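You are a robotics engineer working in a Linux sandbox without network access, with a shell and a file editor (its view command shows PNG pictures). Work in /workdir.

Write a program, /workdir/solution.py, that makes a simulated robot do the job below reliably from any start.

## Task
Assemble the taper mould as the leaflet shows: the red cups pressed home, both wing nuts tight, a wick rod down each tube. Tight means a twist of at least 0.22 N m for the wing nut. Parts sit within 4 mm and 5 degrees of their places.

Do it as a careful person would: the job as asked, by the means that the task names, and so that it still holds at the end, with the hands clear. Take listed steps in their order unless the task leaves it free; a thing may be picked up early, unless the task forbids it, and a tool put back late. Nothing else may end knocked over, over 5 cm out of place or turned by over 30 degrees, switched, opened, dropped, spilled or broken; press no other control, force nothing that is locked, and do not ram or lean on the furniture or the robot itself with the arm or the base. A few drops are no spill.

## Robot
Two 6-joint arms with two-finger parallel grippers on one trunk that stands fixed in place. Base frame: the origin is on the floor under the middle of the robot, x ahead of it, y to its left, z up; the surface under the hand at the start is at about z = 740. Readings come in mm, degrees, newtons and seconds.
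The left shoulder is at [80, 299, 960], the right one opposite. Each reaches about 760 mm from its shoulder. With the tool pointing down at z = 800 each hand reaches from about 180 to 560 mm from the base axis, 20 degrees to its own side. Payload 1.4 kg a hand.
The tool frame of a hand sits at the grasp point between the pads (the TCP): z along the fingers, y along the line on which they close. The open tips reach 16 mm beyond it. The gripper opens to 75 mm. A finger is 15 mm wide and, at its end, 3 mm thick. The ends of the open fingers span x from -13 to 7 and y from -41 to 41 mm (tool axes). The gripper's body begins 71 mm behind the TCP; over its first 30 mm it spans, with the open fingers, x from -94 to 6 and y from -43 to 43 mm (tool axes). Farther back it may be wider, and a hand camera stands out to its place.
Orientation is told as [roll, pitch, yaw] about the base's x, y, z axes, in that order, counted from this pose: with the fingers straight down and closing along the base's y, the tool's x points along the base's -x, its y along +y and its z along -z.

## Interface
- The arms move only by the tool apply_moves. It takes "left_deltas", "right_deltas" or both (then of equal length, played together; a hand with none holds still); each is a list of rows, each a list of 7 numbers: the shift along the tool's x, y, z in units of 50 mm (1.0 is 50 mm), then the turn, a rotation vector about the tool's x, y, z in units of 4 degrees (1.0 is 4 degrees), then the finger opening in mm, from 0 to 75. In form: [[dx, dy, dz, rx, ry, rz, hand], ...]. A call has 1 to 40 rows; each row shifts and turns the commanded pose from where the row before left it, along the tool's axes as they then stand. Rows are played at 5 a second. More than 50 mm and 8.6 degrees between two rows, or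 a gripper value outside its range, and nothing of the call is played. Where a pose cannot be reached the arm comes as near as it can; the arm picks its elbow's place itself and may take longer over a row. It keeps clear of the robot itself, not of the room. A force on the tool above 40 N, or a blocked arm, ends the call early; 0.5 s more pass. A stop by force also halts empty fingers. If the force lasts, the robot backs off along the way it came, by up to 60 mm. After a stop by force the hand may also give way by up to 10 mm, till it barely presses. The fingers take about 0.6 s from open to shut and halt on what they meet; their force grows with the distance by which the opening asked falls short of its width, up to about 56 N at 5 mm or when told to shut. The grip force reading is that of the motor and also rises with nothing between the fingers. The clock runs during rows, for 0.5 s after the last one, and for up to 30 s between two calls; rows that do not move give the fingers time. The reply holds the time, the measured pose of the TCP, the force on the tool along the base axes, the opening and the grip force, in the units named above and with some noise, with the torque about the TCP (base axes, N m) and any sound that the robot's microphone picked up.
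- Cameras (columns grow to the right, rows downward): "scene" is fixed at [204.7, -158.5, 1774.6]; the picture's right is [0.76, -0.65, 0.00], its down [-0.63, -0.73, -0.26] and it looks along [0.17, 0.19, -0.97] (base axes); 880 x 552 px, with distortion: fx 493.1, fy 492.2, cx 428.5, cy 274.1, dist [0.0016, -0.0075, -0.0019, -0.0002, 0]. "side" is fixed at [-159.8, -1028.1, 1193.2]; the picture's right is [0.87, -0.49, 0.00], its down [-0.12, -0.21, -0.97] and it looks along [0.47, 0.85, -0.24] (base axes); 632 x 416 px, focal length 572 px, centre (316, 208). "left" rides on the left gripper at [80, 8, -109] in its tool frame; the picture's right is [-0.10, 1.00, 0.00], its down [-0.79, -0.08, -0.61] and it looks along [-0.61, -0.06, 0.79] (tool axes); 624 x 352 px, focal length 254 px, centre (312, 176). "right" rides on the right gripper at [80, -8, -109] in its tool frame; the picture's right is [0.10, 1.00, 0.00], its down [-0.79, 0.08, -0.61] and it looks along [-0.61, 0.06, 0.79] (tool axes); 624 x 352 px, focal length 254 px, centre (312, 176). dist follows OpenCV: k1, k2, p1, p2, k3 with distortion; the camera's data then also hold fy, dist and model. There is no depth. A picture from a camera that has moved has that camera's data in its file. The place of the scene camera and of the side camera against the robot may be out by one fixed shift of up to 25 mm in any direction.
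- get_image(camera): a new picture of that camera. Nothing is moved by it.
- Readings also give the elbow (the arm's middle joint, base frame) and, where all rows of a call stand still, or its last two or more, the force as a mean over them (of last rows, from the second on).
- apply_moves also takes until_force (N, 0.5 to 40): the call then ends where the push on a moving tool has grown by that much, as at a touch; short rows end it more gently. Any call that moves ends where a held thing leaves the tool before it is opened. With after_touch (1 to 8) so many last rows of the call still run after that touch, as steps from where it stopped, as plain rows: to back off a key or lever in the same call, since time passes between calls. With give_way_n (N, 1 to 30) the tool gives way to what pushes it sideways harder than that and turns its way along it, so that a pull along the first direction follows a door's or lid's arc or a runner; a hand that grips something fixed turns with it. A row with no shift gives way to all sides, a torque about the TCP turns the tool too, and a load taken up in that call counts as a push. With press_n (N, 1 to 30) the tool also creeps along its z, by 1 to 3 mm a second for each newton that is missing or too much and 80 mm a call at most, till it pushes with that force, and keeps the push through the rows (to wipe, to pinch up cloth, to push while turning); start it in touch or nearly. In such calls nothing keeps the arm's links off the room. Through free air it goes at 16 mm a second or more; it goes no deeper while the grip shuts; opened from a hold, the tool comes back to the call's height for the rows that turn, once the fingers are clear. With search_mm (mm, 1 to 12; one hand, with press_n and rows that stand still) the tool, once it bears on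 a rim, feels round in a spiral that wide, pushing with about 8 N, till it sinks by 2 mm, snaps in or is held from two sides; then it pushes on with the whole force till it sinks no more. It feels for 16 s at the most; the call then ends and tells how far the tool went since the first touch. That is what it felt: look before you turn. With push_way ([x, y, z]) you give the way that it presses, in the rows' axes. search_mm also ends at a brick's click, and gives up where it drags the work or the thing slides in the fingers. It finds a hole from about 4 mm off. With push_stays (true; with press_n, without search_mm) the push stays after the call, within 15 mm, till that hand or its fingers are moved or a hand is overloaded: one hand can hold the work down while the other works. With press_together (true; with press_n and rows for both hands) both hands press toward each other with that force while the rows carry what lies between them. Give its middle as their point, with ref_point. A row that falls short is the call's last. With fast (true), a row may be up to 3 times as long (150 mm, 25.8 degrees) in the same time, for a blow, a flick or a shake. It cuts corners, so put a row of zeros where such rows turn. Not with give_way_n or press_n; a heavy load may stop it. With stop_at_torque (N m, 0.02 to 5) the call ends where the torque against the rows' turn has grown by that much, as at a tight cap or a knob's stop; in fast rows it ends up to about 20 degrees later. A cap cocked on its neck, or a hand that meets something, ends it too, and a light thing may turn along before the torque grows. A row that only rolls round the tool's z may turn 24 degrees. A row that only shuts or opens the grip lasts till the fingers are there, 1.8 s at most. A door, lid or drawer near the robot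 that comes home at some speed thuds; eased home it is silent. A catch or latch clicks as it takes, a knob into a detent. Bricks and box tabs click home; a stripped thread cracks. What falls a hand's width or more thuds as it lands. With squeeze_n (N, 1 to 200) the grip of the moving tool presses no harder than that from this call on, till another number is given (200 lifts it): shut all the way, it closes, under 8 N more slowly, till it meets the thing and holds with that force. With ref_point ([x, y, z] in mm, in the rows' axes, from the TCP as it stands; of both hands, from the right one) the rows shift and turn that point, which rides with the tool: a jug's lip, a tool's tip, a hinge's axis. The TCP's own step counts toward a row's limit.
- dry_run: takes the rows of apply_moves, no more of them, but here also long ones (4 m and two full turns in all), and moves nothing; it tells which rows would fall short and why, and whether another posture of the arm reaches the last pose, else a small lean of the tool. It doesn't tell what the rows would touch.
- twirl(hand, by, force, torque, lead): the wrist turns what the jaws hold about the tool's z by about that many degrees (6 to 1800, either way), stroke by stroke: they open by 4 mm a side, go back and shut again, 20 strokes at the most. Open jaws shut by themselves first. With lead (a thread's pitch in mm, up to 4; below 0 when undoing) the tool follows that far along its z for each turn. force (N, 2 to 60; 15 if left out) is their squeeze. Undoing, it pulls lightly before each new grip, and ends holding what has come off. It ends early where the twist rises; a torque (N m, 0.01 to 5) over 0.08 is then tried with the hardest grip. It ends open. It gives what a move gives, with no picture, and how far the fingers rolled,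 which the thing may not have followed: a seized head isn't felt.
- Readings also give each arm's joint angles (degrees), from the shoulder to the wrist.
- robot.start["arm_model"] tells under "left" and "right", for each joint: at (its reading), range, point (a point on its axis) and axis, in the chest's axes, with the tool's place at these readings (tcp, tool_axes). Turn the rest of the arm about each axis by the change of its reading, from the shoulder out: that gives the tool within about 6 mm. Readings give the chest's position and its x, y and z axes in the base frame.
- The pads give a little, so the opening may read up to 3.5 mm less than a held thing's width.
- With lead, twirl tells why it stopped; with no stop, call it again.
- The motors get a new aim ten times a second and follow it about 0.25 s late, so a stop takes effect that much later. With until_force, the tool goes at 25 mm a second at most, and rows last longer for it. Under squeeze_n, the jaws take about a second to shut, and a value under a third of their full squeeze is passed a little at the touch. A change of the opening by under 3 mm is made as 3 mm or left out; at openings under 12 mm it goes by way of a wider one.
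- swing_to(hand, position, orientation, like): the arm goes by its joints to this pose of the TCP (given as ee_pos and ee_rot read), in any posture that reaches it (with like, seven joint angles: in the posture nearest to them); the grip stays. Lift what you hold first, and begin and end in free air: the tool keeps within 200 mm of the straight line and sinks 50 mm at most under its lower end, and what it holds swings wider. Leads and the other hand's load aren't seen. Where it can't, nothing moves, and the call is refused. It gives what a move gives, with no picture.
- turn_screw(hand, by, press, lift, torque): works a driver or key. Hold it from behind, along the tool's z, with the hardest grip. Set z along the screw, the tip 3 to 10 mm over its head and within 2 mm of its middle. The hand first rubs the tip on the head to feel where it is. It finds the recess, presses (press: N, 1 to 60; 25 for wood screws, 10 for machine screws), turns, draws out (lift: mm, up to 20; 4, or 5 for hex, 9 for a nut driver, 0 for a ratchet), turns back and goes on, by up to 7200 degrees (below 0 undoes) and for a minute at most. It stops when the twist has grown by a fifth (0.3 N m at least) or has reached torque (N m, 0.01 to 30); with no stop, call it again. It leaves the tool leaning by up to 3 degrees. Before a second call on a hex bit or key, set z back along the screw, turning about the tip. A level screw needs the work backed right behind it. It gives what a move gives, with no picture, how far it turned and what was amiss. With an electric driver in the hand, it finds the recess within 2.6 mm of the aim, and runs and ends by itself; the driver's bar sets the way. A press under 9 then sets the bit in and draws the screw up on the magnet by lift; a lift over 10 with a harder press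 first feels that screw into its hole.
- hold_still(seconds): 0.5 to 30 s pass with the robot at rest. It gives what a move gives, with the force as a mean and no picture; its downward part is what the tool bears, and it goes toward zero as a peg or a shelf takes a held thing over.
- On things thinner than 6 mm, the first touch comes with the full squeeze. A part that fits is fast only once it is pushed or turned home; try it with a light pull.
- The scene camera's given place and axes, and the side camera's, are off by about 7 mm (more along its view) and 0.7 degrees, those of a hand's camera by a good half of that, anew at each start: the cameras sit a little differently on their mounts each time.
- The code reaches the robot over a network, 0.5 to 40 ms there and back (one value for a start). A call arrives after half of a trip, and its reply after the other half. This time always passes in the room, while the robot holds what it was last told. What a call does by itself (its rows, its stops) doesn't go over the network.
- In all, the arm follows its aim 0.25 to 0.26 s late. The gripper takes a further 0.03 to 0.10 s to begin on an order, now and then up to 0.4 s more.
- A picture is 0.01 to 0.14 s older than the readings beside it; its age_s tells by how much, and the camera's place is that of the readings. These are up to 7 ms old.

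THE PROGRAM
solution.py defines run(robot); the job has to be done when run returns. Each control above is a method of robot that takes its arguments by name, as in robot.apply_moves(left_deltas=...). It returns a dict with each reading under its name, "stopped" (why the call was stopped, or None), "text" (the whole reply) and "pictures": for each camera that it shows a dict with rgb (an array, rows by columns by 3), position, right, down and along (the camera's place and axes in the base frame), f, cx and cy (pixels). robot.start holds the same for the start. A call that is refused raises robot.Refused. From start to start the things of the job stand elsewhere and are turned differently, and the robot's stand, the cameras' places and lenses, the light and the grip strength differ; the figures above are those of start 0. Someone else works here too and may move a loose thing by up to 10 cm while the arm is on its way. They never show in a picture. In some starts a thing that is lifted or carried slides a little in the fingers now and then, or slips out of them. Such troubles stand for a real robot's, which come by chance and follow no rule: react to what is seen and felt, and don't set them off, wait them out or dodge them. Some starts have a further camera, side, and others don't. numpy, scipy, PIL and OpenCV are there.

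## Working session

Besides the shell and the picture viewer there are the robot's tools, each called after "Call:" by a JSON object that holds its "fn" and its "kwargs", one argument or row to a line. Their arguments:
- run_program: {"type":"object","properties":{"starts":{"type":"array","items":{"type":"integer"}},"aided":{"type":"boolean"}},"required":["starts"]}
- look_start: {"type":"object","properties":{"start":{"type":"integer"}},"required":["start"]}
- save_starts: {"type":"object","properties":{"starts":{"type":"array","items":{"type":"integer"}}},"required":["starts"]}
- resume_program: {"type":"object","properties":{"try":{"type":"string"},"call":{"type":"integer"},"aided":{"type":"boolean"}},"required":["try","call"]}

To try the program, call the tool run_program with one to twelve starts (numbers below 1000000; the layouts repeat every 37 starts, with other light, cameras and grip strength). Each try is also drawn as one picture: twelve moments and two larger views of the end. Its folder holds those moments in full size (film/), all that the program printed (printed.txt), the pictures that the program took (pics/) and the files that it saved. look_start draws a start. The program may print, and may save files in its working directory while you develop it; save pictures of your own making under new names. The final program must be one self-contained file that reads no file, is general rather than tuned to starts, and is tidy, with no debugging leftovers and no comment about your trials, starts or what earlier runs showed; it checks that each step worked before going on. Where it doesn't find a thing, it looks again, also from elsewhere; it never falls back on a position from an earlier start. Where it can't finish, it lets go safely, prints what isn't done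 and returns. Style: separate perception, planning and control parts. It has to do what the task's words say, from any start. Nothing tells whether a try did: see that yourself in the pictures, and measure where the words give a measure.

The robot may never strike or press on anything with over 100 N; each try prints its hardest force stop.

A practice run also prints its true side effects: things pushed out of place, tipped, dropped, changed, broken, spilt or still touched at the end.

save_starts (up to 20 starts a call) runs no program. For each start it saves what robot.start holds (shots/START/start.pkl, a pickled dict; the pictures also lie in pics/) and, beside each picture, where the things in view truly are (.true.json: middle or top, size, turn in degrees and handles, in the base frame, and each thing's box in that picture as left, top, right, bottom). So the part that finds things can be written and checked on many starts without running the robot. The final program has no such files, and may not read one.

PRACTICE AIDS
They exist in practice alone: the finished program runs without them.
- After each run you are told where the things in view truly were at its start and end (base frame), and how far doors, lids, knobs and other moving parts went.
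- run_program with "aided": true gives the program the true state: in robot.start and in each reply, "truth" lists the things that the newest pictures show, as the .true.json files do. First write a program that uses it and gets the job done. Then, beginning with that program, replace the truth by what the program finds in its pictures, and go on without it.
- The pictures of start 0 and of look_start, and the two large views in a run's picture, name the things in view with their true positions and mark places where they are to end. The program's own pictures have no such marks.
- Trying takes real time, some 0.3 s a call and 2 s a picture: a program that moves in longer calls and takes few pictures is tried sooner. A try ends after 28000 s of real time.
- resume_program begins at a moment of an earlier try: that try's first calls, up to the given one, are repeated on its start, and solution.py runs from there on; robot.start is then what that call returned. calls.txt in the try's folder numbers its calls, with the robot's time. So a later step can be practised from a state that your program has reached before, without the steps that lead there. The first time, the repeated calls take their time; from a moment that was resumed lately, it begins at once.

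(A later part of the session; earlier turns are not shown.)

```bash
cd /workdir && cat dev/src/a_geometry.py dev/src/b_shapes.py dev/src/c_kinematics.py
```

```text
"""Assembles the taper mould: cups, tubes, guide plate, wing nuts, wick rods, in the leaflet's order.

The parts of this file: geometry, kinematics, perception, planning, control, and the job itself.
Lengths are in mm and angles in radians. Unless a name says otherwise, places are told in the board's
frame: the origin lies under the middle of the mould base, y runs along the mould and z is the height
above the floor. A pose is a 4 x 4 matrix.
"""
import copy
from dataclasses import dataclass, field

import cv2
import numpy as np
from scipy.spatial import ConvexHull
from scipy.spatial.transform import Rotation

# ======================================================================================================
# Geometry
# ======================================================================================================

DEG = np.pi / 180
EX, EY, EZ = np.eye(3)


def norm(v):
    return np.linalg.norm(v, axis=-1)


def unit(v):
    v = np.asarray(v, float)
    return v / (norm(v)[..., None] + 1e-12)


def angle_between(a, b):
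    return np.arccos(np.clip((unit(a) * unit(b)).sum(-1), -1, 1))


def wrap(angle, period=2 * np.pi):
    return (angle + period / 2) % period - period / 2


def turn(vector):
    """Rotation matrices of rotation vectors."""
    vector = np.array(vector, float)
    return Rotation.from_rotvec(vector.reshape(-1, 3)).as_matrix().reshape(vector.shape[:-1] + (3, 3))


def turn_vector(matrix):
    return Rotation.from_matrix(np.array(matrix).reshape(-1, 3, 3)).as_rotvec().reshape(matrix.shape[:-2] + (3,))


def about(axis, angle):
    return turn(np.asarray(angle, float)[..., None] * axis)


def pose(rotation=np.eye(3), position=(0, 0, 0)):
    rotation, position = np.asarray(rotation, float), np.asarray(position, float)
    result = np.zeros(np.broadcast_shapes(rotation.shape[:-2], position.shape[:-1]) + (4, 4))
    result[..., :3, :3], result[..., :3, 3], result[..., 3, 3] = rotation, position, 1
    return result


def rot(frame):
    return frame[..., :3, :3]


def pos(frame):
    return frame[..., :3, 3]


def axis_of(frame):
    return frame[..., :3, 2]


def invert(frame):
    back = np.swapaxes(rot(frame), -1, -2)
    return pose(back, -(back @ pos(frame)[..., None])[..., 0])


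def carry(frame, points):
    """Points given in a frame, told in the frame's parent."""
    points = np.asarray(points, float)
    if points.ndim == 1:
        return rot(frame) @ points + pos(frame)
    return points @ np.swapaxes(rot(frame), -1, -2) + pos(frame)[..., None, :]


def shifted(frame, shift):
    return pose(rot(frame), pos(frame) + shift)


def nudged(frame, step):
    """A frame shifted by step[:3] and turned about its own origin by step[3:], along the parent's axes."""
    return pose(turn(step[..., 3:]) @ rot(frame), pos(frame) + step[..., :3])


def difference(a, b):
    """The step that nudges frame b onto frame a."""
    return np.concatenate([pos(a) - pos(b), turn_vector(rot(a) @ np.swapaxes(rot(b), -1, -2))], -1)


def blend(a, b, share):
    return nudged(a, np.asarray(share, float)[..., None] * difference(b, a))


def swing(a, b):
    """The shortest rotation that takes direction a to direction b."""
    normal = np.cross(unit(a), unit(b))
    if norm(normal) < 1e-9:
        normal = np.cross(a, EX if abs(unit(a)[0]) < 0.9 else EY)
    return turn(unit(normal) * angle_between(a, b))


def heading(angle):
    angle = np.asarray(angle, float)
    return np.stack([np.cos(angle), np.sin(angle), np.zeros_like(angle)], -1)


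def grid(*axes):
    """All combinations of the values, as one flat array for each axis."""
    return [a.ravel() for a in np.meshgrid(*axes, indexing="ij")]


def corners(low, high):
    return np.stack(grid(*zip(low, high)), 1).astype(float)


# ======================================================================================================
# Shapes: the board, the parts and the hand, as convex pieces given by their vertices
# ======================================================================================================


def cylinder(radius, low, high, centre=(0, 0), sides=32):
    ring = radius * heading(np.arange(sides) * 2 * np.pi / sides) + (*centre, 0)
    return np.r_[ring + low * EZ, ring + high * EZ]


def slab(outline, thickness):
    """A flat piece with this outline in x and z."""
    return np.array([(x, y, z) for x, z in outline for y in (-thickness / 2, thickness / 2)], float)


def mirrored(outline):
    return [(-x, z) for x, z in outline]


def faces(piece):
    """The planes round a piece; a point's height over them is negative inside."""
    return np.unique(ConvexHull(piece).equations.round(4), axis=0)


def skin(pieces, step):
    """Points that lie about a step apart just under the surface."""
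    points = []
    for piece in pieces:
        low, high, planes = piece.min(0), piece.max(0), faces(piece)
        counts = np.ceil((high - low) / step)
        inner = np.stack(grid(*(a + (np.arange(n) + 0.5) * (b - a) / n for a, b, n in zip(low, high, counts))), 1)
        height = (inner @ planes[:, :3].T + planes[:, 3]).max(1)
        points.append(inner[(height <= 0) & (height > -step)])
    return np.concatenate(points)


def wireframe(pieces, step):
    """Points along the edges of the pieces, at most a step apart."""
    points = []
    for piece in pieces:
        hull = ConvexHull(piece)
        for face, (triangle, neighbours) in enumerate(zip(hull.simplices, hull.neighbors)):
            for corner, other in enumerate(neighbours):
                if other > face and norm(hull.equations[face] - hull.equations[other]) > 1e-6:
                    a, b = piece[np.delete(triangle, corner)]
                    points.append(np.linspace(a, b, int(norm(b - a) / step) + 2))
    return np.unique(np.concatenate(points).round(2), axis=0)


def bounds(pieces, margin=0.0):
    return np.array([(piece.min(0) - margin, piece.max(0) + margin) for piece in pieces]).reshape(-1, 2, 3)


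TABLE_TOP, MAT_TOP, BASE_TOP, BLOCK_TOP, POST_TOP, STUD_TOP = 740.0, 753.0, 767.0, 777.0, 845.0, 871.0
SOCKETS, STUDS, RACK_HOLES = (-78.0, -26.0, 26.0, 78.0), (-132.0, 132.0), (-96.0, -26.0, 44.0, 116.0)
BOARD = corners((-150, -380, TABLE_TOP), (170, 380, MAT_TOP))
MAT = corners((-145, -375, TABLE_TOP), (165, 375, MAT_TOP - 0.8))
BASE = corners((-39.6, -149.6, MAT_TOP), (39.6, 149.6, BASE_TOP - 0.8))
BLOCK = corners((-28, -110, BASE_TOP), (28, 110, BLOCK_TOP))
RACK = corners((-114.7, -333, MAT_TOP), (129.7, -307, 798))
RESTS = [corners((94, y - 5, MAT_TOP), (160, y + 5, 767)) for y in (-102, 102)]
PEGS = [(x, 320, 8.5, 772) for x in (-95, -25, 45, 115)] + [(x, -225, 3, 762) for x in (-39, 59)]
POSTS = [cylinder(radius, BASE_TOP, top, (0, y), 12) for y in STUDS for radius, top in ((8, POST_TOP), (4, STUD_TOP))]

# Colour contrasts: weights of log R, G, B whose sum is lower on the thing than round it.
GREEN, OFF_GREEN, RED, BLUE = (2, -2, 0), (-1, 2, -1), (-1, 1, 0), (1, 0, -1)
BRASS, WOOD, DARK, BRIGHT = (-0.5, -0.5, 1), (-2, 2, 0), (0.4, 0.4, 0.4), (0, 0, -0.8)
LIT_WOOD, HOLE_IN_WOOD = (-0.8, 0, 0), (0.8, 0, 0)


@dataclass(eq=False)
class Kind:
    """A kind of part. Its z is the axis that points up in the finished mould."""

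    name: str
    count: int
    colour: tuple
    pieces: list
    rests: list  # the directions of the part that can point up when it lies on something level
    round: bool = False  # alike at any turn about z; the others are alike after half a turn
    grain: float = 3.0  # the size of the smallest features that tell its pose
    coloured: float = 0.94  # the share of its width that shows its colour; a tube's sides mirror the table

    def __post_init__(self):
        self.vertices = np.concatenate(self.pieces)
        shown = [piece * (self.coloured, self.coloured, 1) for piece in self.pieces]
        self.skin = skin(shown, 0.7 * self.grain).astype(np.float32)
        self.wires = wireframe(self.pieces, 6).astype(np.float32)
        self.middle = self.skin.mean(0)
        self.radius = norm(self.vertices - self.middle).max()


@dataclass(eq=False)
class Part:
    kind: Kind
    frame: np.ndarray
    views: list = field(default_factory=list)  # the latest pictures that show it where it is
    place: int = None  # the number of its place, once it is in the mould
    sharp: bool = False  # whether its pose has been fitted to these views

    @property
    def middle(self):
        return carry(self.frame, self.kind.middle)

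    @property
    def pieces(self):
        return [carry(self.frame, piece) for piece in self.kind.pieces]

    @property
    def tilt(self):
        return angle_between(axis_of(self.frame), EZ)


WING = [(8, -3.3), (15, -0.4), (19.1, 8.8), (17, 15.7), (11.1, 15), (7, 6.5)]
FLAG, FLAG_TAB = [(14.9, -7), (14.9, 4.6), (9, 10.65)], [(10.6, -7), (4.9, -14.3)]
PLATE_OUTLINE = [(i * x, j * y) for x, y in ((150, 17), (145, 22)) for i in (-1, 1) for j in (-1, 1)]

CUP = Kind("cup", 4, RED, [cylinder(16, -15, 15)], [EZ, EX], round=True)
TUBE = Kind("tube", 4, BRIGHT, [cylinder(12, -41, 41)], [EZ, EX], round=True, coloured=0.65)
PLATE = Kind("guide plate", 1, BRIGHT, [np.array([(x, y, z) for x, y in PLATE_OUTLINE for z in (-4.0, 4.0)])], [EZ],
             grain=8.0, coloured=1.0)
NUT = Kind("wing nut", 2, BRASS, [cylinder(8.25, -5.3, 5.3, sides=20), slab(WING, 1.8), slab(mirrored(WING), 1.8)],
           [EZ, about(EX, -119 * DEG) @ EZ], grain=2.0, coloured=1.0)
ROD = Kind("wick rod", 4, BLUE, [slab(FLAG + mirrored(FLAG), 5.5), slab(FLAG_TAB + mirrored(FLAG_TAB), 5),
                                 cylinder(1.5, -103.3, -14, sides=8)], [EY], grain=2.5)
KINDS = (PLATE, CUP, ROD, NUT, TUBE)

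# A finger by its levels from the tip on: z, the x of its back, its thickness. Its front is flat.
FINGER_LEVELS = ((16, -3, 2.5), (12.5, -7.5, 3), (-12, -30, 7.5), (-50, -64, 25), (-71, -88, 25))
FINGER_FRONT = 6.0
FINGER_OUTLINE = np.array([(6.18, 21.56, -46), (6.09, 7.54, -12.35), (5.8, 2.94, 14.57), (5.3, 0.35, 16.48),
                           (-7.43, -0.46, 12.56), (-44.06, 1.66, -28)])
HAND_BODY = [corners((-94, -43, -90), (6, 43, -68)), cylinder(32, -196, -90, (-44, 0), 10)]
WIDE_OPEN = 75.0


def finger_pieces(opening):
    return [np.array([(x, side * (opening / 2 + y), z) for z, back, thickness in levels
                      for x in (back, FINGER_FRONT) for y in (0, thickness)])
            for side in (1, -1) for levels in (FINGER_LEVELS[:3], FINGER_LEVELS[2:])]


def hand_pieces(opening):
    return finger_pieces(opening) + HAND_BODY


def camera_pieces(seat):
    housing = carry(seat, corners((-14, -14, -26), (14, 14, 1)))
    return [housing, np.r_[corners((-20, -7, -124), (-18, 7, -108)), carry(seat, corners((-7, 0, -26), (7, 8, -12)))]]


PLATFORM = corners((-250, -420, 810), (160, 420, 893))


def link_pieces(shoulder, points):
    """Rough boxes round the arm's links, from the points of its joints."""
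    cube, joints = corners((-38, -38, -38), (38, 38, 38)), carry(shoulder, points)
    return [np.r_[cube + a, cube + b] for a, b in zip(joints[1:4], joints[2:5])] + [1.6 * cube + joints[4]]
# ======================================================================================================
# Kinematics
# ======================================================================================================
# Joints are counted alike for both arms: azimuth, shoulder, elbow, wrist pitch, wrist lean, roll. At zero
# the upper arm stands upright, the forearm points ahead and the fingers point down.

SIDES = {"left": 1, "right": -1}
SHOULDER_OFFSET, UPPER_ARM, FOREARM, WRIST_LINK = 20.0, 264.0, 252.24, 74.0
WRIST_TO_TCP = np.array([44.0, 0.0, 166.3])
FINGERS_DOWN = np.diag([-1.0, 1.0, -1.0])
JOINT_ZERO = np.array([0, 0, 103.76, 76.24, 90, 0]) * DEG
JOINT_LOW = np.array([-148, -88, 2, -88, 2, -118]) * DEG - JOINT_ZERO
JOINT_HIGH = np.array([148, 118, 175, 88, 178, 118]) * DEG - JOINT_ZERO
LINK_WEIGHTS = np.array([1.4, 1.0, 0.45, 0.4, 0.7]) * 9.81e-3


def shoulder_frame(side):
    return pose(position=(60, 300 * SIDES[side], 960))


def read_pose(position, angles):
    return pose(Rotation.from_euler("xyz", angles, degrees=True).as_matrix() @ FINGERS_DOWN, position)


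def pose_angles(frame):
    return Rotation.from_matrix(rot(frame) @ FINGERS_DOWN).as_euler("xyz", degrees=True)


def read_joints(side, angles):
    mirror = SIDES[side]
    return (np.delete(angles, 2) * DEG - JOINT_ZERO) * [-mirror, 1, 1, 1, mirror, mirror]


def chain(joints):
    """Points and axes of the six joints, and the tool's pose, in the shoulder's frame."""
    azimuth, shoulder, elbow, pitch, lean, roll = np.moveaxis(joints, -1, 0)
    plane = about(EZ, azimuth)
    upper, fore, link = (plane @ about(EY, a) for a in (shoulder, shoulder + elbow, shoulder + elbow + pitch))
    tool = link @ about(EX, lean) @ about(EZ, roll) @ FINGERS_DOWN
    points = np.cumsum([0 * plane[..., 0], SHOULDER_OFFSET * plane[..., 0], UPPER_ARM * upper[..., 2],
                        FOREARM * fore[..., 0], -WRIST_LINK * link[..., 2], 0 * plane[..., 0]], 0)
    axes = [plane[..., 2], plane[..., 1], plane[..., 1], plane[..., 1], link[..., 0], -tool[..., 2]]
    return np.moveaxis(points, 0, -2), np.stack(axes, -2), pose(tool, points[-1] + tool @ WRIST_TO_TCP)


def forward(joints):
    return chain(joints)[2]


def inverse(tool):
    """Joints for tool poses in the shoulder's frame, and how much farther the arm could stretch."""
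    wrist = pos(tool) - rot(tool) @ WRIST_TO_TCP
    azimuth = np.arctan2(wrist[..., 1], wrist[..., 0])
    m = about(EZ, -azimuth) @ rot(tool) @ FINGERS_DOWN
    pitch = np.arctan2(m[..., 0, 2], m[..., 2, 2])
    out = norm(wrist[..., :2]) - SHOULDER_OFFSET + WRIST_LINK * np.sin(pitch)
    up = wrist[..., 2] + WRIST_LINK * np.cos(pitch)
    span = np.hypot(out, up)
    bend = np.arccos(np.clip((span ** 2 - UPPER_ARM ** 2 - FOREARM ** 2) / (2 * UPPER_ARM * FOREARM), -1, 1))
    shoulder = np.arctan2(out, up) - np.arctan2(FOREARM * np.sin(bend), UPPER_ARM + FOREARM * np.cos(bend))
    elbow = bend - np.pi / 2
    joints = [azimuth, shoulder, elbow, pitch - shoulder - elbow, -np.arcsin(np.clip(m[..., 1, 2], -1, 1)),
              np.arctan2(m[..., 1, 0], m[..., 1, 1])]
    return np.stack(joints, -1), UPPER_ARM + FOREARM - span


def jacobian(joints, point=(0, 0, 0)):
    """Shift of a point that rides with the tool, and the tool's turn, for each joint (6 x 6)."""
    points, axes, tool = chain(joints)
    lever = carry(tool, point)[..., None, :] - points
    return np.swapaxes(np.concatenate([np.cross(axes, lever), axes], -1), -1, -2)


def gravity_torques(joints):
    """The torque in N m that the arm's own weight puts on each joint."""
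    points, axes, tool = chain(joints)
    hand = points[..., 4:5, :] + (rot(tool) @ (5, 0, 70))[..., None, :]
    centres = np.concatenate([(points[..., 1:4, :] + points[..., 2:5, :]) / 2, points[..., 4:5, :], hand], -2)
    beyond = np.arange(5) >= np.array([0, 0, 1, 2, 4, 4])[:, None]
    levers = ((centres[..., None, :, :] - points[..., None, :]) * (beyond * LINK_WEIGHTS)[..., None]).sum(-2)
    return (np.cross(levers, -EZ) * axes).sum(-1)


class ArmModel:
    """Where an arm and its camera truly are for given readings; learnt from sightings of the board.

    The unknowns are the shoulder's pose, the joints' offsets, their sag under the arm's weight, their play
    (which takes the side of the last motion), and the camera's seat on the hand.
    """

    BASE, OFFSET, SAG, PLAY, SEAT = (slice(i, i + 6) for i in range(0, 30, 6))
    EXPECTED = np.r_[0, 0, 0, np.r_[0, -0.8, 0, np.zeros(6), 0, 0.04, 0.03, 0.5, 0.15, 0.05,
                                    -0.16, -0.045, -0.02, -0.015, -0.05, -0.04] * DEG, np.zeros(6)]
    SPREAD = np.r_[18, 18, 8, np.r_[0.6, 0.6, 1.0, 1.5, 1.0, 1.0, 2.5, 2.5, 3.0, 0.01, 0.04, 0.04, 0.25, 0.3, 0.3,
                                    0.03, 0.02, 0.03, 0.03, 0.03, 0.04] * DEG, 4, 4, 4, np.full(3, 0.45 * DEG)]
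    UNEXPLAINED = np.diag(np.r_[np.full(3, 0.35), np.full(3, 0.06 * DEG)] ** 2)

    def __init__(self, shoulder, camera_seat):
        self.nominal_shoulder, self.nominal_seat = shoulder, camera_seat
        self.values, self.covariance = self.EXPECTED.copy(), np.diag(self.SPREAD ** 2)
        self.sightings, self.seat_sightings = [], []

    def shoulder(self, values=None):
        return nudged(self.nominal_shoulder, (self.values if values is None else values)[..., self.BASE])

    def seat(self, values=None):
        return nudged(self.nominal_seat, (self.values if values is None else values)[..., self.SEAT])

    def joint_errors(self, joints, sides, values=None):
        v = self.values if values is None else values
        return v[..., self.OFFSET] + v[..., self.SAG] * gravity_torques(joints) + v[..., self.PLAY] * sides

    def tool(self, joints, sides=0.0, values=None):
        return self.shoulder(values) @ forward(joints + self.joint_errors(joints, sides, values))

    def camera(self, joints, sides, values=None):
        return self.tool(joints, sides, values) @ self.seat(values)

    def solve(self, tool):
        """The joint readings at which the tool truly has these poses, and the stretch that is left."""
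        joints, stretch = inverse(invert(self.shoulder()) @ tool)
        return joints - self.joint_errors(joints, 0.0), stretch

    def _camera_slopes(self, joints, sides):
        steps = np.diag(self.SPREAD * 1e-3)
        moved = self.camera(joints[..., None, :], sides[..., None, :], self.values + steps)
        change = difference(moved, self.camera(joints, sides)[..., None, :, :]) / np.diag(steps)[:, None]
        return np.swapaxes(change, -1, -2)

    def camera_doubt(self, joints, sides):
        slopes = self._camera_slopes(joints, sides)
        return slopes @ self.covariance @ slopes.T + self.UNEXPLAINED

    def learn_seat(self, seat, information):
        self.seat_sightings.append((seat, information))
        self._refit()

    def learn(self, joints, sides, camera, information):
        weight = np.linalg.solve(np.eye(6) + information @ self.UNEXPLAINED, information)
        self.sightings.append((joints, sides, camera, weight))
        del self.sightings[12:-48]
        self._refit()

    def _refit(self):
        for _ in range(3):
            normal = np.diag(self.SPREAD ** -2.0)
            pull = normal @ (self.EXPECTED - self.values)
            for seat, information in self.seat_sightings:
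                weight = information / len(self.seat_sightings)
                normal[self.SEAT, self.SEAT] += weight
                pull[self.SEAT] += weight @ difference(seat, self.seat())
            if self.sightings:
                joints, sides, cameras, weights = map(np.array, zip(*self.sightings))
                slopes, errors = self._camera_slopes(joints, sides), difference(cameras, self.camera(joints, sides))
                misfit = np.einsum("ni,nij,nj->n", errors, weights, errors)
                weights = weights / (1 + misfit / (20 + 3 * np.median(misfit)))[:, None, None]
                weighted = np.swapaxes(slopes, 1, 2) @ weights
                normal += (weighted @ slopes).sum(0)
                pull += (weighted @ errors[..., None]).sum(0)[:, 0]
            self.covariance = np.linalg.inv(normal)
            self.values = self.values + self.covariance @ pull
```

```bash
cd /workdir && cat dev/src/m_arm.py dev/src/n_hand.py
```

```text
# ======================================================================================================
# Control: one arm
# ======================================================================================================

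JOINT_STIFFNESS = np.array([80, 80, 80, 10, 10, 10]) * 1e3
JOINT_DRAG = np.array([0.25, 0.7, 0.6, 0.45, 0.42, 0.44]) * DEG
ROWS_PER_CALL = 40
ROW_UNITS = np.repeat([50, 4 * DEG], 3)
ROW_GRAIN = np.repeat([0.1, 0.01 * DEG], 3)  # rows in whole steps of this are followed exactly
SHAKE = JOINT_DRAG * (1.6, 1, -1, 1, 1, 1)


class Interrupted(Exception):
    """A move didn't end as planned."""


def check(stopped):
    if stopped:
        raise Interrupted(stopped)


class Arm:
    """Moves one arm by its joints, keeps track of what it was last told, and learns where it truly is."""

    def __init__(self, robot, side, board, random):
        self.robot, self.side, self.random = robot, side, random
        self._read(robot.start)
        self.command, self.command_known = self.joints, False
        self.opening, self.bias = WIDE_OPEN, np.zeros(6)
        picture = robot.start["pictures"][side]
        seat = invert(shoulder_frame(side) @ forward(self.joints)) @ View(picture).camera
        self.model = ArmModel(invert(board) @ shoulder_frame(side), seat)

    def _read(self, reply):
        def reading(name):
            return np.array(reply[f"{self.side}_{name}"], float)

        joints = read_joints(self.side, reading("joint angles"))
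        reported = invert(shoulder_frame(self.side)) @ read_pose(reading("ee_pos"), reading("ee_rot"))
        weights = 1 / np.r_[np.full(3, 0.12), np.full(3, 0.08 * DEG)]
        slopes, gap = jacobian(joints) * weights[:, None], difference(reported, forward(joints)) * weights
        self.joints = joints + np.linalg.solve(slopes.T @ slopes + np.eye(6) / (0.07 * DEG) ** 2, slopes.T @ gap)
        self.force, self.moment = reading("wrist_force"), reading("moment")
        self.width, self.grip_force, self.reply = float(reading("gripper_width")), reading("finger_force"), reply

    @property
    def play_sides(self):
        return np.tanh((self.command - self.joints) / (0.15 * DEG))

    @property
    def tool(self):
        return self.model.tool(self.joints, self.play_sides)

    def play(self, commands, opening=None, **options):
        """Plays one row for each commanded joint vector. Gives the reason if the robot stopped it early."""
        self.opening = self.opening if opening is None else float(np.clip(opening, 0, WIDE_OPEN))
        for first in range(0, len(commands), ROWS_PER_CALL):
            rows, frame = [], forward(self.command)
            for goal in forward(np.array(commands[first:first + ROWS_PER_CALL])):
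                step = (difference(invert(frame) @ goal, np.eye(4)) / ROW_GRAIN).round() * ROW_GRAIN
                frame = frame @ nudged(np.eye(4), step)
                rows.append([*(step / ROW_UNITS).tolist(), self.opening])
            self._read(self.robot.apply_moves(**{f"{self.side}_deltas": rows}, **options))
            self.command = inverse(frame)[0]
            if self.reply["stopped"]:
                self.command, self.command_known = self.joints, False
                return self.reply["stopped"]
        return None

    def rest(self, rows=1, opening=None, **options):
        return self.play([self.command] * rows, opening, **options)

    def anchor(self):
        """Tells the robot the present pose outright, so that the rows start from a known one. In free air only."""
        frame = shoulder_frame(self.side) @ forward(self.joints)
        joints = self.joints
        try:
            self._read(self.robot.swing_to(hand=self.side, position=pos(frame).tolist(),
                                           orientation=pose_angles(frame).tolist()))
        except self.robot.Refused:
            return
        self.command, self.command_known = joints, not self.reply["stopped"]

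    def paced(self, path, speed):
        """Rows along a path of joint vectors, eased at both ends, at about this many mm for each row."""
        path = np.r_[self.command[None], path]
        frames = forward(path)
        steps = difference(frames[1:], frames[:-1])
        lengths = np.max([norm(steps[:, :3]), 290 * norm(steps[:, 3:]), 290 * abs(np.diff(path, axis=0)).max(1)], 0)
        run = np.r_[0, np.cumsum(lengths + 1e-6)]
        count = int(run[-1] / speed) + 2
        pace = np.minimum(1, np.minimum(np.arange(count) + 1, count - np.arange(count)) / 2.5)
        stations = np.cumsum(pace) / pace.sum() * run[-1]
        return np.stack([np.interp(stations, run, column) for column in path.T], 1)

    def follow(self, path, speed=30.0, opening=None, **options):
        """Moves along a path of joint readings, leading each joint by what its friction holds it back."""
        path = np.r_[self.joints[None], path]
        lead, leads = self.command - self.joints - self.bias, []
        for step in np.diff(path, axis=0):
            lead = np.clip(lead + 3 * step, -JOINT_DRAG, JOINT_DRAG)
            leads.append(lead)
        return self.play(self.paced(path[1:] + self.bias + leads, speed), opening, **options)

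    def shake(self, path, rocking=SHAKE, **options):
        """Rocks the joints as they go along a path, and less and less at its end, so that friction leaves them there."""
        swings = np.r_[np.full(len(path) - 1, 1.6), np.linspace(1.6, 0.6, 7), 0]
        path = np.r_[path, [path[-1]] * 7]
        return self.play(path + (swings * (-1.0) ** np.arange(len(swings))[::-1])[:, None] * rocking, **options)

    def creep(self, tools, point=(0, 0, 0), **options):
        """Shakes along poses near the present one. The first joint, whose play is the worst, stays where it is.

        The others make up for it at a point that rides with the tool. Gives the readings that they aimed at.
        """
        joints = self.model.solve(tools)[0]
        slopes = jacobian(self.joints, point) * np.repeat([1, 40], 3)[:, None]
        lack = joints[:, 0] - self.joints[0] - self.model.values[ArmModel.PLAY][0] * self.play_sides[0]
        joints[:, 1:] += lack[:, None] * np.linalg.lstsq(slopes[:, 1:], slopes[:, 0], rcond=None)[0]
        commands = np.c_[np.full(len(joints), self.command[0]), (joints + self.bias)[:, 1:]]
        check(self.shake(commands, SHAKE * (np.arange(6) > 0), **options))
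        return joints[-1]

    def miss(self, goal, point):
        return norm((carry(self.tool, point) - carry(goal, point)) * (1, 1, 0.5))

    def settle(self, goal, point=(0, 0, 0), tolerance=0.6, tries=4):
        """Brings a point that rides with the tool to its place at the goal pose."""
        for attempt in range(tries):
            aimed = self.model.solve(goal)[0]
            if attempt == 0 and abs(aimed[0] - self.joints[0]) > 0.25 * DEG:
                check(self.shake((aimed + self.bias)[None]))
            else:
                aimed = self.creep(goal[None], point)
            self.bias[1:] += (aimed - self.joints)[1:] * (0.6 if attempt == 0 else 0.4)
            if self.miss(goal, point) < tolerance:
                break

    def sink(self, goal, point=(0, 0, 0), step=2.5, **options):
        """Creeps straight down to a pose."""
        height = max(pos(self.tool)[2] - pos(goal)[2], 0)
        heights = np.linspace(height, 0, int(height / step) + 2)[1:]
        self.creep(shifted(goal, heights[:, None] * EZ), point, **options)

    def line(self, goal, start=None):
        """The joint readings along a straight way of the tool."""
        start = self.tool if start is None else start
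        step = difference(goal, start)
        count = int(max(norm(step[:3]), 290 * norm(step[3:])) / 8) + 1
        return self.model.solve(blend(start, goal, np.arange(1, count + 1) / count))[0]

    def yielding(self, force, point=(0, 0, 0), torque=(0, 0, 0)):
        """How far the command has to lead the joints for the tool to exert this force (N) and torque (N m)."""
        axes = rot(self.model.shoulder())
        return np.r_[force @ axes, 1e3 * (torque @ axes)] @ jacobian(self.joints, point) / JOINT_STIFFNESS

    def heard(self, sound):
        return any(line.startswith("heard") and sound in line for line in self.reply["text"].splitlines())

    def picture(self):
        """A view of the hand's camera, with the hand itself hidden, placed by what is known of the arm."""
        picture = self.robot.get_image(camera=self.side)["pictures"][self.side]
        view = View(picture)
        if self.width > WIDE_OPEN - 1 and len(self.model.seat_sightings) < 6:
            fit = locate_seat(picture, self.model.nominal_seat)
            if fit.share > 0.6:
                self.model.learn_seat(fit.frame, fit.information)
        view.camera = self.model.seat()
        view.hide(finger_pieces(self.width), 5)
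        view.hide(HAND_BODY, 16)
        view.camera = self.model.camera(self.joints, self.play_sides)
        return view

    def locate(self, view):
        """Finds from the board where the camera of the latest view truly was. Tells whether that worked."""
        fit = locate_camera(view, self.model.camera_doubt(self.joints, self.play_sides), self.random)
        view.fit = fit
        if fit.found < 50 or fit.share < 0.45 or fit.surprise > 60:
            return False
        self.model.learn(self.joints, self.play_sides, fit.frame, fit.information)
        view.camera = fit.frame
        return True
# ======================================================================================================
# Control: handling parts
# ======================================================================================================

SQUEEZE = {CUP: 5, TUBE: 25, PLATE: 45, NUT: 25, ROD: 20}
PARKED = np.array([65, -10, 0, 0, 0, 0]) * DEG


class Hand:
    """An arm at work: it travels, looks, takes parts and puts them down."""

    def __init__(self, arm, workspace, planner):
        self.arm, self.workspace, self.planner = arm, workspace, planner
        self.part = self.grip = None
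        self.parked = False

    def slide(self, goal, speed=10.0):
        check(self.arm.follow(self.arm.line(goal), speed))

    def rise(self, height, speed=12.0):
        self.slide(shifted(self.arm.tool, height * EZ), speed)

    def travel(self, joints, opening=None):
        arm = self.arm
        load = carry(invert(self.grip), self.part.kind.wires) if self.part else np.zeros((0, 3))
        width = max(arm.width, opening or 0)
        path = route(arm.model, arm.joints, joints, width, load, self.planner.obstacles())
        self.parked = False
        check(arm.follow(path, 26 if self.part else 34, opening))

    def hover(self, tool, height, opening=None):
        self.travel(raised(self.arm.model.solve(tool)[0], np.array(height)), opening)

    def park(self):
        if not self.parked:
            self.travel(PARKED * (SIDES[self.arm.side], 1, 1, 1, 1, 1))
            self.parked = True

    def observe(self):
        """Takes a picture and learns from it where the arm, what it holds and the other parts are."""
        arm, view = self.arm, self.arm.picture()
        if self.part:
            view.held = fit_held(view, arm.model.seat(), self.part.kind, invert(self.grip), arm.width)
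            view.hide([carry(arm.tool @ invert(self.grip), piece) for piece in self.part.kind.pieces], 8)
        view.hide(self.workspace.pieces_in_mould(), 1)
        if arm.locate(view) and self.workspace.prepare(view, arm.side):
            self.workspace.take_in(view)
        return view

    def take(self, plan):
        arm, part = self.arm, plan.part
        for height in (75.0, 28.0):
            self.hover(plan.tool, height, plan.opening)
            self.observe()
            plan = self.planner.revised(plan)
        arm.settle(shifted(plan.tool, 16 * EZ), tolerance=1.2, tries=2)
        arm.sink(plan.tool, step=3.5)
        check(arm.rest(opening=0, squeeze_n=SQUEEZE[part.kind]))
        miss = difference(invert(plan.tool) @ arm.tool, np.eye(4)) * (1, 0, 1, 0, 1, 0)
        self.workspace.parts.remove(part)
        self.part, self.grip = part, plan.grip @ nudged(np.eye(4), miss)
        self.observe()
        self.rise(lift_height(part))

    def let_go(self, place=None):
        arm, part = self.arm, self.part
        part.frame, part.views, part.place = arm.tool @ invert(self.grip), [], place
        check(arm.rest(opening=widths(part.kind, self.grip) + 2 * RELEASE_ROOM))
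        self.workspace.parts.append(part)
        self.part = self.grip = None
        return part

    def put_down(self, plan):
        self.hover(plan.goal @ self.grip, lift_height(Part(self.part.kind, plan.goal)))
        self.observe()
        self.arm.settle(shifted(plan.goal, 10 * EZ) @ self.grip, tolerance=1.5, tries=1)
        self.arm.sink(plan.goal @ self.grip)
        part = self.let_go()
        part.frame = lowered(part.kind, levelled(part.kind, part.frame))
        self.rise(30)

    def foot(self):
        """The middle of the held part's lower end, in the tool's frame."""
        return carry(invert(self.grip), self.part.kind.vertices[:, 2].min() * EZ)

    def aim(self, goal):
        """Brings the held part right above its place."""
        arm, height = self.arm, ENTRY[self.part.kind]
        self.hover(goal @ self.grip, height + 6)
        self.observe()
        for _ in range(2):
            arm.settle(shifted(goal, height * EZ) @ self.grip, self.foot())
            self.observe()
            if arm.miss(shifted(goal, height * EZ) @ self.grip, self.foot()) < 1.0:
                break

    def height_over(self, goal):
        return pos(self.arm.tool @ invert(self.grip))[2] - pos(goal)[2]

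    def press(self, forces, sound=None):
        """Pushes the held part straight down with growing force. Tells whether the sound was heard."""
        arm, heard = self.arm, False
        start, lead, last = arm.joints + arm.bias, arm.yielding(-EZ, self.foot()), 0
        for force in forces:
            check(arm.play(start + np.linspace(last, force, 4)[[1, 2, 3, 3], None] * lead))
            heard, last = sound is not None and arm.heard(sound), force
            if heard:
                break
        check(arm.play(start + np.linspace(last, 0, 5)[1:, None] * lead))
        return heard

    def insert(self, plan):
        arm, kind = self.arm, self.part.kind
        self.aim(plan.goal)
        arm.sink(shifted(plan.goal, -5 * EZ) @ self.grip, self.foot(), 8.0 if kind is ROD else 2.0)
        if kind is CUP:
            check(arm.rest(opening=0, squeeze_n=45))
            self.press((15, 22, 27, 31, 35), "snap")
        if kind is TUBE:
            self.press((8, 14))
        part = self.let_go(plan.place)
        part.frame = plan.goal
        self.rise(30)
        self.observe()
```

```bash
cd /workdir && cat dev/src/p_job.py dev/src/g_workspace.py dev/src/h_clearance.py
```

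```text
# ======================================================================================================
# The job
# ======================================================================================================

# Where each hand looks first, for the left one: the TCP's place, then the tool's tilt and roll in degrees.
SURVEY = (((-60, 260, 960), 0, 0), ((-20, 300, 960), 0, -90), ((-20, 300, 950), 5, 80), ((-40, 60, 950), 10, 0),
          ((-20, 60, 940), 15, -60), ((-60, 0, 930), 25, 50), ((-40, 150, 920), 0, 10))


class Job:
    def __init__(self, robot):
        self.robot, self.random = robot, np.random.default_rng(0)
        self.board = find_board(robot.start["pictures"]["scene"], self.random)
        self.workspace = Workspace(self.board, self.random)
        arms = {side: Arm(robot, side, self.board, self.random) for side in SIDES}
        self.planner = Planner(self.workspace, {side: arm.model for side, arm in arms.items()})
        self.hands = {side: Hand(arm, self.workspace, self.planner) for side, arm in arms.items()}

    def hand(self, side):
        """The hand of a side, with the other one out of its way."""
        for other in self.hands.values():
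            if other.arm.side != side:
                other.park()
        return self.hands[side]

    def overview(self):
        for hand in self.hands.values():
            hand.park()
        view = View(self.robot.get_image(camera="scene")["pictures"]["scene"], invert(self.board))
        for hand in self.hands.values():
            arm = hand.arm
            view.hide(link_pieces(arm.model.shoulder(), chain(arm.joints)[0]), 4)
            view.hide([carry(arm.tool, piece) for piece in hand_pieces(arm.width) + camera_pieces(arm.model.seat())], 4)
        view.camera = fit_camera([view], board_edges, view.camera, spread(20, 1.5), (10, 6, 3, 3)).frame
        if self.workspace.prepare(view, "scene"):
            self.workspace.take_in(view)

    def survey(self, side):
        hand, mirror = self.hand(side), SIDES[side]
        model = hand.arm.model
        for place, tilt, roll in SURVEY:
            place = np.array(place) * (1, mirror, 1)
            x, y, _ = place - pos(model.shoulder())
            rotation = about(EZ, np.arctan2(y, x)) @ about(EY, -tilt * DEG) @ about(EZ, mirror * roll * DEG)
            hand.travel(raised(model.solve(pose(rotation @ FINGERS_DOWN, place))[0], np.array(0.0)), WIDE_OPEN)
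            hand.observe()

    def begin(self):
        for hand in self.hands.values():
            hand.arm.anchor()
        self.overview()
        for side in SIDES:
            self.survey(side)

    def step(self, kind):
        """Moves one part of a kind: into its place, or to where it can be taken better."""
        parts = self.workspace.loose(kind)
        for part in parts:
            self.workspace.sharpen(part)
        taking = self.planner.plan_taking(parts)
        if not np.isfinite(taking.cost):
            raise Interrupted("out of reach")
        hand = self.hand(taking.side)
        hand.take(taking)
        putting = self.planner.plan_putting(taking.side, hand.part, hand.grip)
        if putting.place is None:
            hand.put_down(putting)
        else:
            hand.insert(putting)
# ======================================================================================================
# Perception: what is known of the table
# ======================================================================================================


class Workspace:
    """The parts that lie about or sit in the mould, kept up to date from every picture."""

    def __init__(self, board, random):
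        self.random, self.platform = random, carry(invert(board), PLATFORM)
        self.parts, self.leaflet, self.views, self.mat_colours = [], None, [], {}

    def loose(self, kind):
        return [part for part in self.parts if part.kind is kind and part.place is None]

    def mounted(self, kind):
        return {part.place: part for part in self.parts if part.kind is kind and part.place is not None}

    def pieces(self, but=None):
        return [piece for part in self.parts if part is not but for piece in part.pieces]

    def pieces_in_mould(self):
        return [piece for part in self.parts if part.place is not None for piece in part.pieces]

    def screens(self, but=None):
        return np.r_[FIXED_SCREENS, bounds(self.pieces(but), -1)]

    def prepare(self, view, camera):
        """Readies a view for judging colours. Tells whether that worked."""
        colour = mat_colour(view)
        view.mat_colour = self.mat_colours[camera] = self.mat_colours.get(camera) if colour is None else colour
        if view.mat_colour is not None and self.leaflet is None:
            self.leaflet = find_leaflet(view)
        view.hide((self.leaflet or []) + [self.platform], 4)
        return view.mat_colour is not None

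    def take_in(self, view):
        """Drops the parts that a new view belies, and adds those that it shows besides."""
        self.views = self.views[-15:] + [view]
        for part in [part for part in self.parts if part.place is None]:
            share, quality = evidence(view, part, self.screens(part))
            closest = all(view.scale(part.middle) > 1.2 * other.scale(part.middle) for other in part.views)
            if share > 0.6 and quality < (0.5 if closest else 0.15):
                self.parts.remove(part)
            elif share > 0.5 and quality > 0.4:
                self._add_view(part, view)
        self._consider(Part(PLATE, resting_plate()), view)
        for frame in standing_rods(view):
            self._consider(Part(ROD, frame), view)
        for kind in KINDS:
            if kind is not PLATE or not any(part.kind is PLATE for part in self.parts):
                self._seek(kind, view)
        for frame in standing_tubes(view):
            self._consider(Part(TUBE, frame), view)

    def _seek(self, kind, view):
        tried = []
        for _ in range(10):
            known = self.pieces() + POSTS + [BASE, BLOCK] * (kind in (TUBE, PLATE))
            fresh = [pixel for pixel in blobs(view, kind, known) if all(norm(pixel - old) > 3 for old in tried)]
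            if not fresh:
                return
            tried.append(fresh[0])
            frame = search_pose(kind, [view], pos(view.camera), view.ray(fresh[0]), self.screens(), self.random)
            self._consider(Part(kind, frame), view)

    def _consider(self, part, view):
        if any(norm(other.middle - part.middle) < 20 or other.kind is part.kind is PLATE for other in self.parts):
            return
        share, quality = evidence(view, part, self.screens())
        if share > 0.35 and quality > 0.5:
            for other in self.views:
                share, quality = evidence(other, part, self.screens())
                if other is view or (share > 0.5 and quality > 0.4):
                    self._add_view(part, other)
            part.frame = top_up(part)
            self.parts.append(part)

    @staticmethod
    def _add_view(part, view):
        """Keeps the three views that tell most: close ones, and those from other sides."""
        left, part.views, part.sharp = part.views + [view], [], False
        while left and len(part.views) < 3:
            def worth(candidate):
                apart = [angle_between(pos(candidate.camera) - part.middle, pos(kept.camera) - part.middle)
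                         for kept in part.views]
                return candidate.scale(part.middle) * (0.4 + min(apart + [0.6]))
            part.views.append(left.pop(int(np.argmax([worth(candidate) for candidate in left]))))

    def sharpen(self, part):
        """Finds a loose part's pose as well as its views allow."""
        kind, screens, before = part.kind, self.screens(part), part.frame
        if part.sharp or not part.views:
            return
        if not (stands(part, TUBE) or stands(part, ROD) or kind is PLATE):
            eye = pos(part.views[0].camera)
            part.frame = search_pose(kind, part.views, eye, part.middle - eye, screens, self.random)
        resting = kind is not NUT and unrest(kind, part.frame) < 9 * DEG
        if resting:
            part.frame = lowered(kind, levelled(kind, part.frame))
        doubt = spread((3, 3, 0.3), (0.2, 0.2, 8)) if resting else spread((2, 2, 1.5), 8)
        fit = fit_part(part, doubt, screens)
        part.frame = fit.frame
        part.frame, part.sharp = aligned(kind, top_up(part), before), True
# ======================================================================================================
# Planning: reach, clearance and routes
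# ======================================================================================================

TABLE = corners((-260, -900, 700), (700, 900, TABLE_TOP))
FLOORS = [TABLE, BOARD, BASE, BLOCK] + RESTS
FIXTURES = [RACK] + POSTS + [cylinder(radius, MAT_TOP, top, (x, y), 8) for x, y, radius, top in PEGS]
LEAST_GAP, GOOD_GAP, TRAVEL_GAP = 3.0, 9.0, 14.0
LEAST_BEND = 22 * DEG


class Obstacles:
    """Convex pieces to keep clear of. The fingers may come closer to the floors than to the others."""

    def __init__(self, pieces, floors=FLOORS):
        self.pieces = [(piece.min(0), piece.max(0), (faces(piece) + (0, 0, 0, allowance)).astype(np.float32))
                       for group, allowance in ((pieces, 0.0), (floors, 2.6)) for piece in group]

    def plus(self, pieces):
        more = Obstacles(pieces, [])
        more.pieces += self.pieces
        return more

    def gaps(self, balls):
        """The least gap, up to a little over the one for travel, for each set of balls (x, y, z, radius)."""
        flat, far = balls.reshape(-1, 4).astype(np.float32), TRAVEL_GAP + 1
        gaps = np.full(len(flat), far, np.float32)
        lows, highs = (np.ascontiguousarray(flat[:, :3].T + sign * (flat[:, 3] + far)) for sign in (-1, 1))
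        low_most, high_most = lows.min(1, initial=np.inf), highs.max(1, initial=-np.inf)
        for low, high, planes in self.pieces:
            if (low < high_most).all() and (high > low_most).all():
                near = np.flatnonzero((lows[2] < high[2]) & (lows[1] < high[1]) & (highs[1] > low[1]))
                near = near[(lows[0, near] < high[0]) & (highs[0, near] > low[0])]
                heights = (planes[:, :3] @ flat[near, :3].T + planes[:, 3:]).max(0)
                gaps[near] = np.minimum(gaps[near], heights - flat[near, 3])
        return gaps.reshape(balls.shape[:-1]).min(-1)


def hand_balls():
    """Balls that fill the shut hand, and for each the side to which it moves as the hand opens."""
    levels, balls = np.array(FINGER_LEVELS[::-1]), []
    for z in (14.7, 10, 4, -3, -11, -21, -33, -47, -62):
        back, radius = np.interp(z, levels[:, 0], levels[:, 1]), np.interp(z, levels[:, 0], levels[:, 2]) / 2
        for x in np.linspace(back + radius, FINGER_FRONT - radius, int((FINGER_FRONT - back) / (2 * radius + 4)) + 2):
            balls += [(x, side * radius, z, radius + 0.02 * (14.7 - z), side) for side in (1, -1)]
    balls += [(x, y, -84, 19, 0) for x in (-80, -56, -32, -8) for y in (-29, 0, 29)]
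    balls += [(-44, 0, z, 36, 0) for z in (-115, -145)] + [(x, 0, -117, 12, 0) for x in (5, 25, 45, 65)]
    return np.array(balls + [(87, y, -119, 24, 0) for y in (-6, 6)])


HAND_BALLS = hand_balls()


def arm_balls(model, joints, opening, load=np.zeros((0, 3))):
    """Balls that fill the hand, the wrist and the forearm at these joint readings, with a load's points."""
    points, axes, tool = chain(joints + model.joint_errors(joints, 0.0))
    hand = HAND_BALLS[:, :3] + np.asarray(opening)[..., None, None] / 2 * HAND_BALLS[:, 4:] * EY
    elbow, pitch, lean = points[..., 2, :], points[..., 3, :], points[..., 4, :]
    links = [lean, lean + 60 * axes[..., 4, :], pitch, 0.75 * pitch + 0.25 * elbow, 0.5 * pitch + 0.5 * elbow]
    centres = np.concatenate([carry(tool, hand), np.stack(links, -2), carry(tool, load)], -2)
    radii = np.r_[HAND_BALLS[:, 3], 40, 40, 42, 36, 36, np.zeros(len(load))]
    return np.concatenate([carry(model.shoulder(), centres), radii[:, None] + 0 * centres[..., :1]], -1)


def strain(model, joints):
    """A cost for postures near the ends of the arm's reach; infinite beyond them."""
    both = np.stack([joints, joints + model.joint_errors(joints, 0.0)])
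    margin = np.minimum(both - JOINT_LOW, JOINT_HIGH - both).min((0, -1))
    margin = np.minimum(margin - 3 * DEG, joints[..., 2] + np.pi / 2 - LEAST_BEND)
    margin = np.minimum(margin, 70 * DEG - abs(joints[..., 4]))
    return np.where(margin > 0, np.maximum(1 - margin / (12 * DEG), 0) ** 2, np.inf)


def slant(tools):
    return angle_between(axis_of(tools), -EZ)


def raised(joints, heights):
    """The joints with the hand so much higher, or as near to that as the arm gets."""
    tools = shifted(forward(joints), heights[..., None] * EZ)
    for _ in range(3):
        lifted, stretch = inverse(tools)
        lack = np.maximum((UPPER_ARM + FOREARM) * (1 - np.cos(LEAST_BEND / 2)) - stretch, 0)
        tools = shifted(tools, -1.1 * lack[..., None] * heading(lifted[..., 0]))
    lifted = np.clip(inverse(tools)[0], JOINT_LOW + 2 * DEG, JOINT_HIGH - 2 * DEG)
    lifted[..., 4:] = joints[..., 4:]
    return lifted


def upper_hull(heights):
    """The lowest arch that passes over all these evenly spaced heights."""
    first, last, between = np.ix_(*[np.arange(len(heights))] * 3)
    chords = heights[first] + (heights[last] - heights[first]) * (between - first) / np.maximum(last - first, 1)
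    return np.where((first <= between) & (between <= last), chords, 0).max((0, 1))


def route(model, start, goal, opening, load, obstacles):
    """Joint readings that lead from one posture to another in an arch over everything."""
    count = int(np.clip(abs(goal - start).max() / (2.5 * DEG), 3, 48))
    direct, heights = np.linspace(start, goal, count), np.arange(0, 260, 12.0)
    postures = raised(direct[:, None] + 0 * heights[:, None], heights + 0 * direct[:, :1])
    gaps = obstacles.gaps(arm_balls(model, postures, opening, load))
    tight = gaps < np.minimum(TRAVEL_GAP, gaps.max(1, keepdims=True))
    needed = np.where(tight.any(1), heights[np.minimum(len(heights) - np.argmax(tight[:, ::-1], 1), len(heights) - 1)], 0)
    arch = upper_hull(np.maximum(needed, np.maximum(np.r_[needed[1:], 0], np.r_[0, needed[:-1]])))
    climb, sink = np.arange(0, arch[0], 10), np.arange(0, arch[-1], 10)[::-1]
    return raised(direct[np.r_[0 * climb, np.arange(count), 0 * sink - 1].astype(int)], np.r_[climb, arch, sink])[1:]
```

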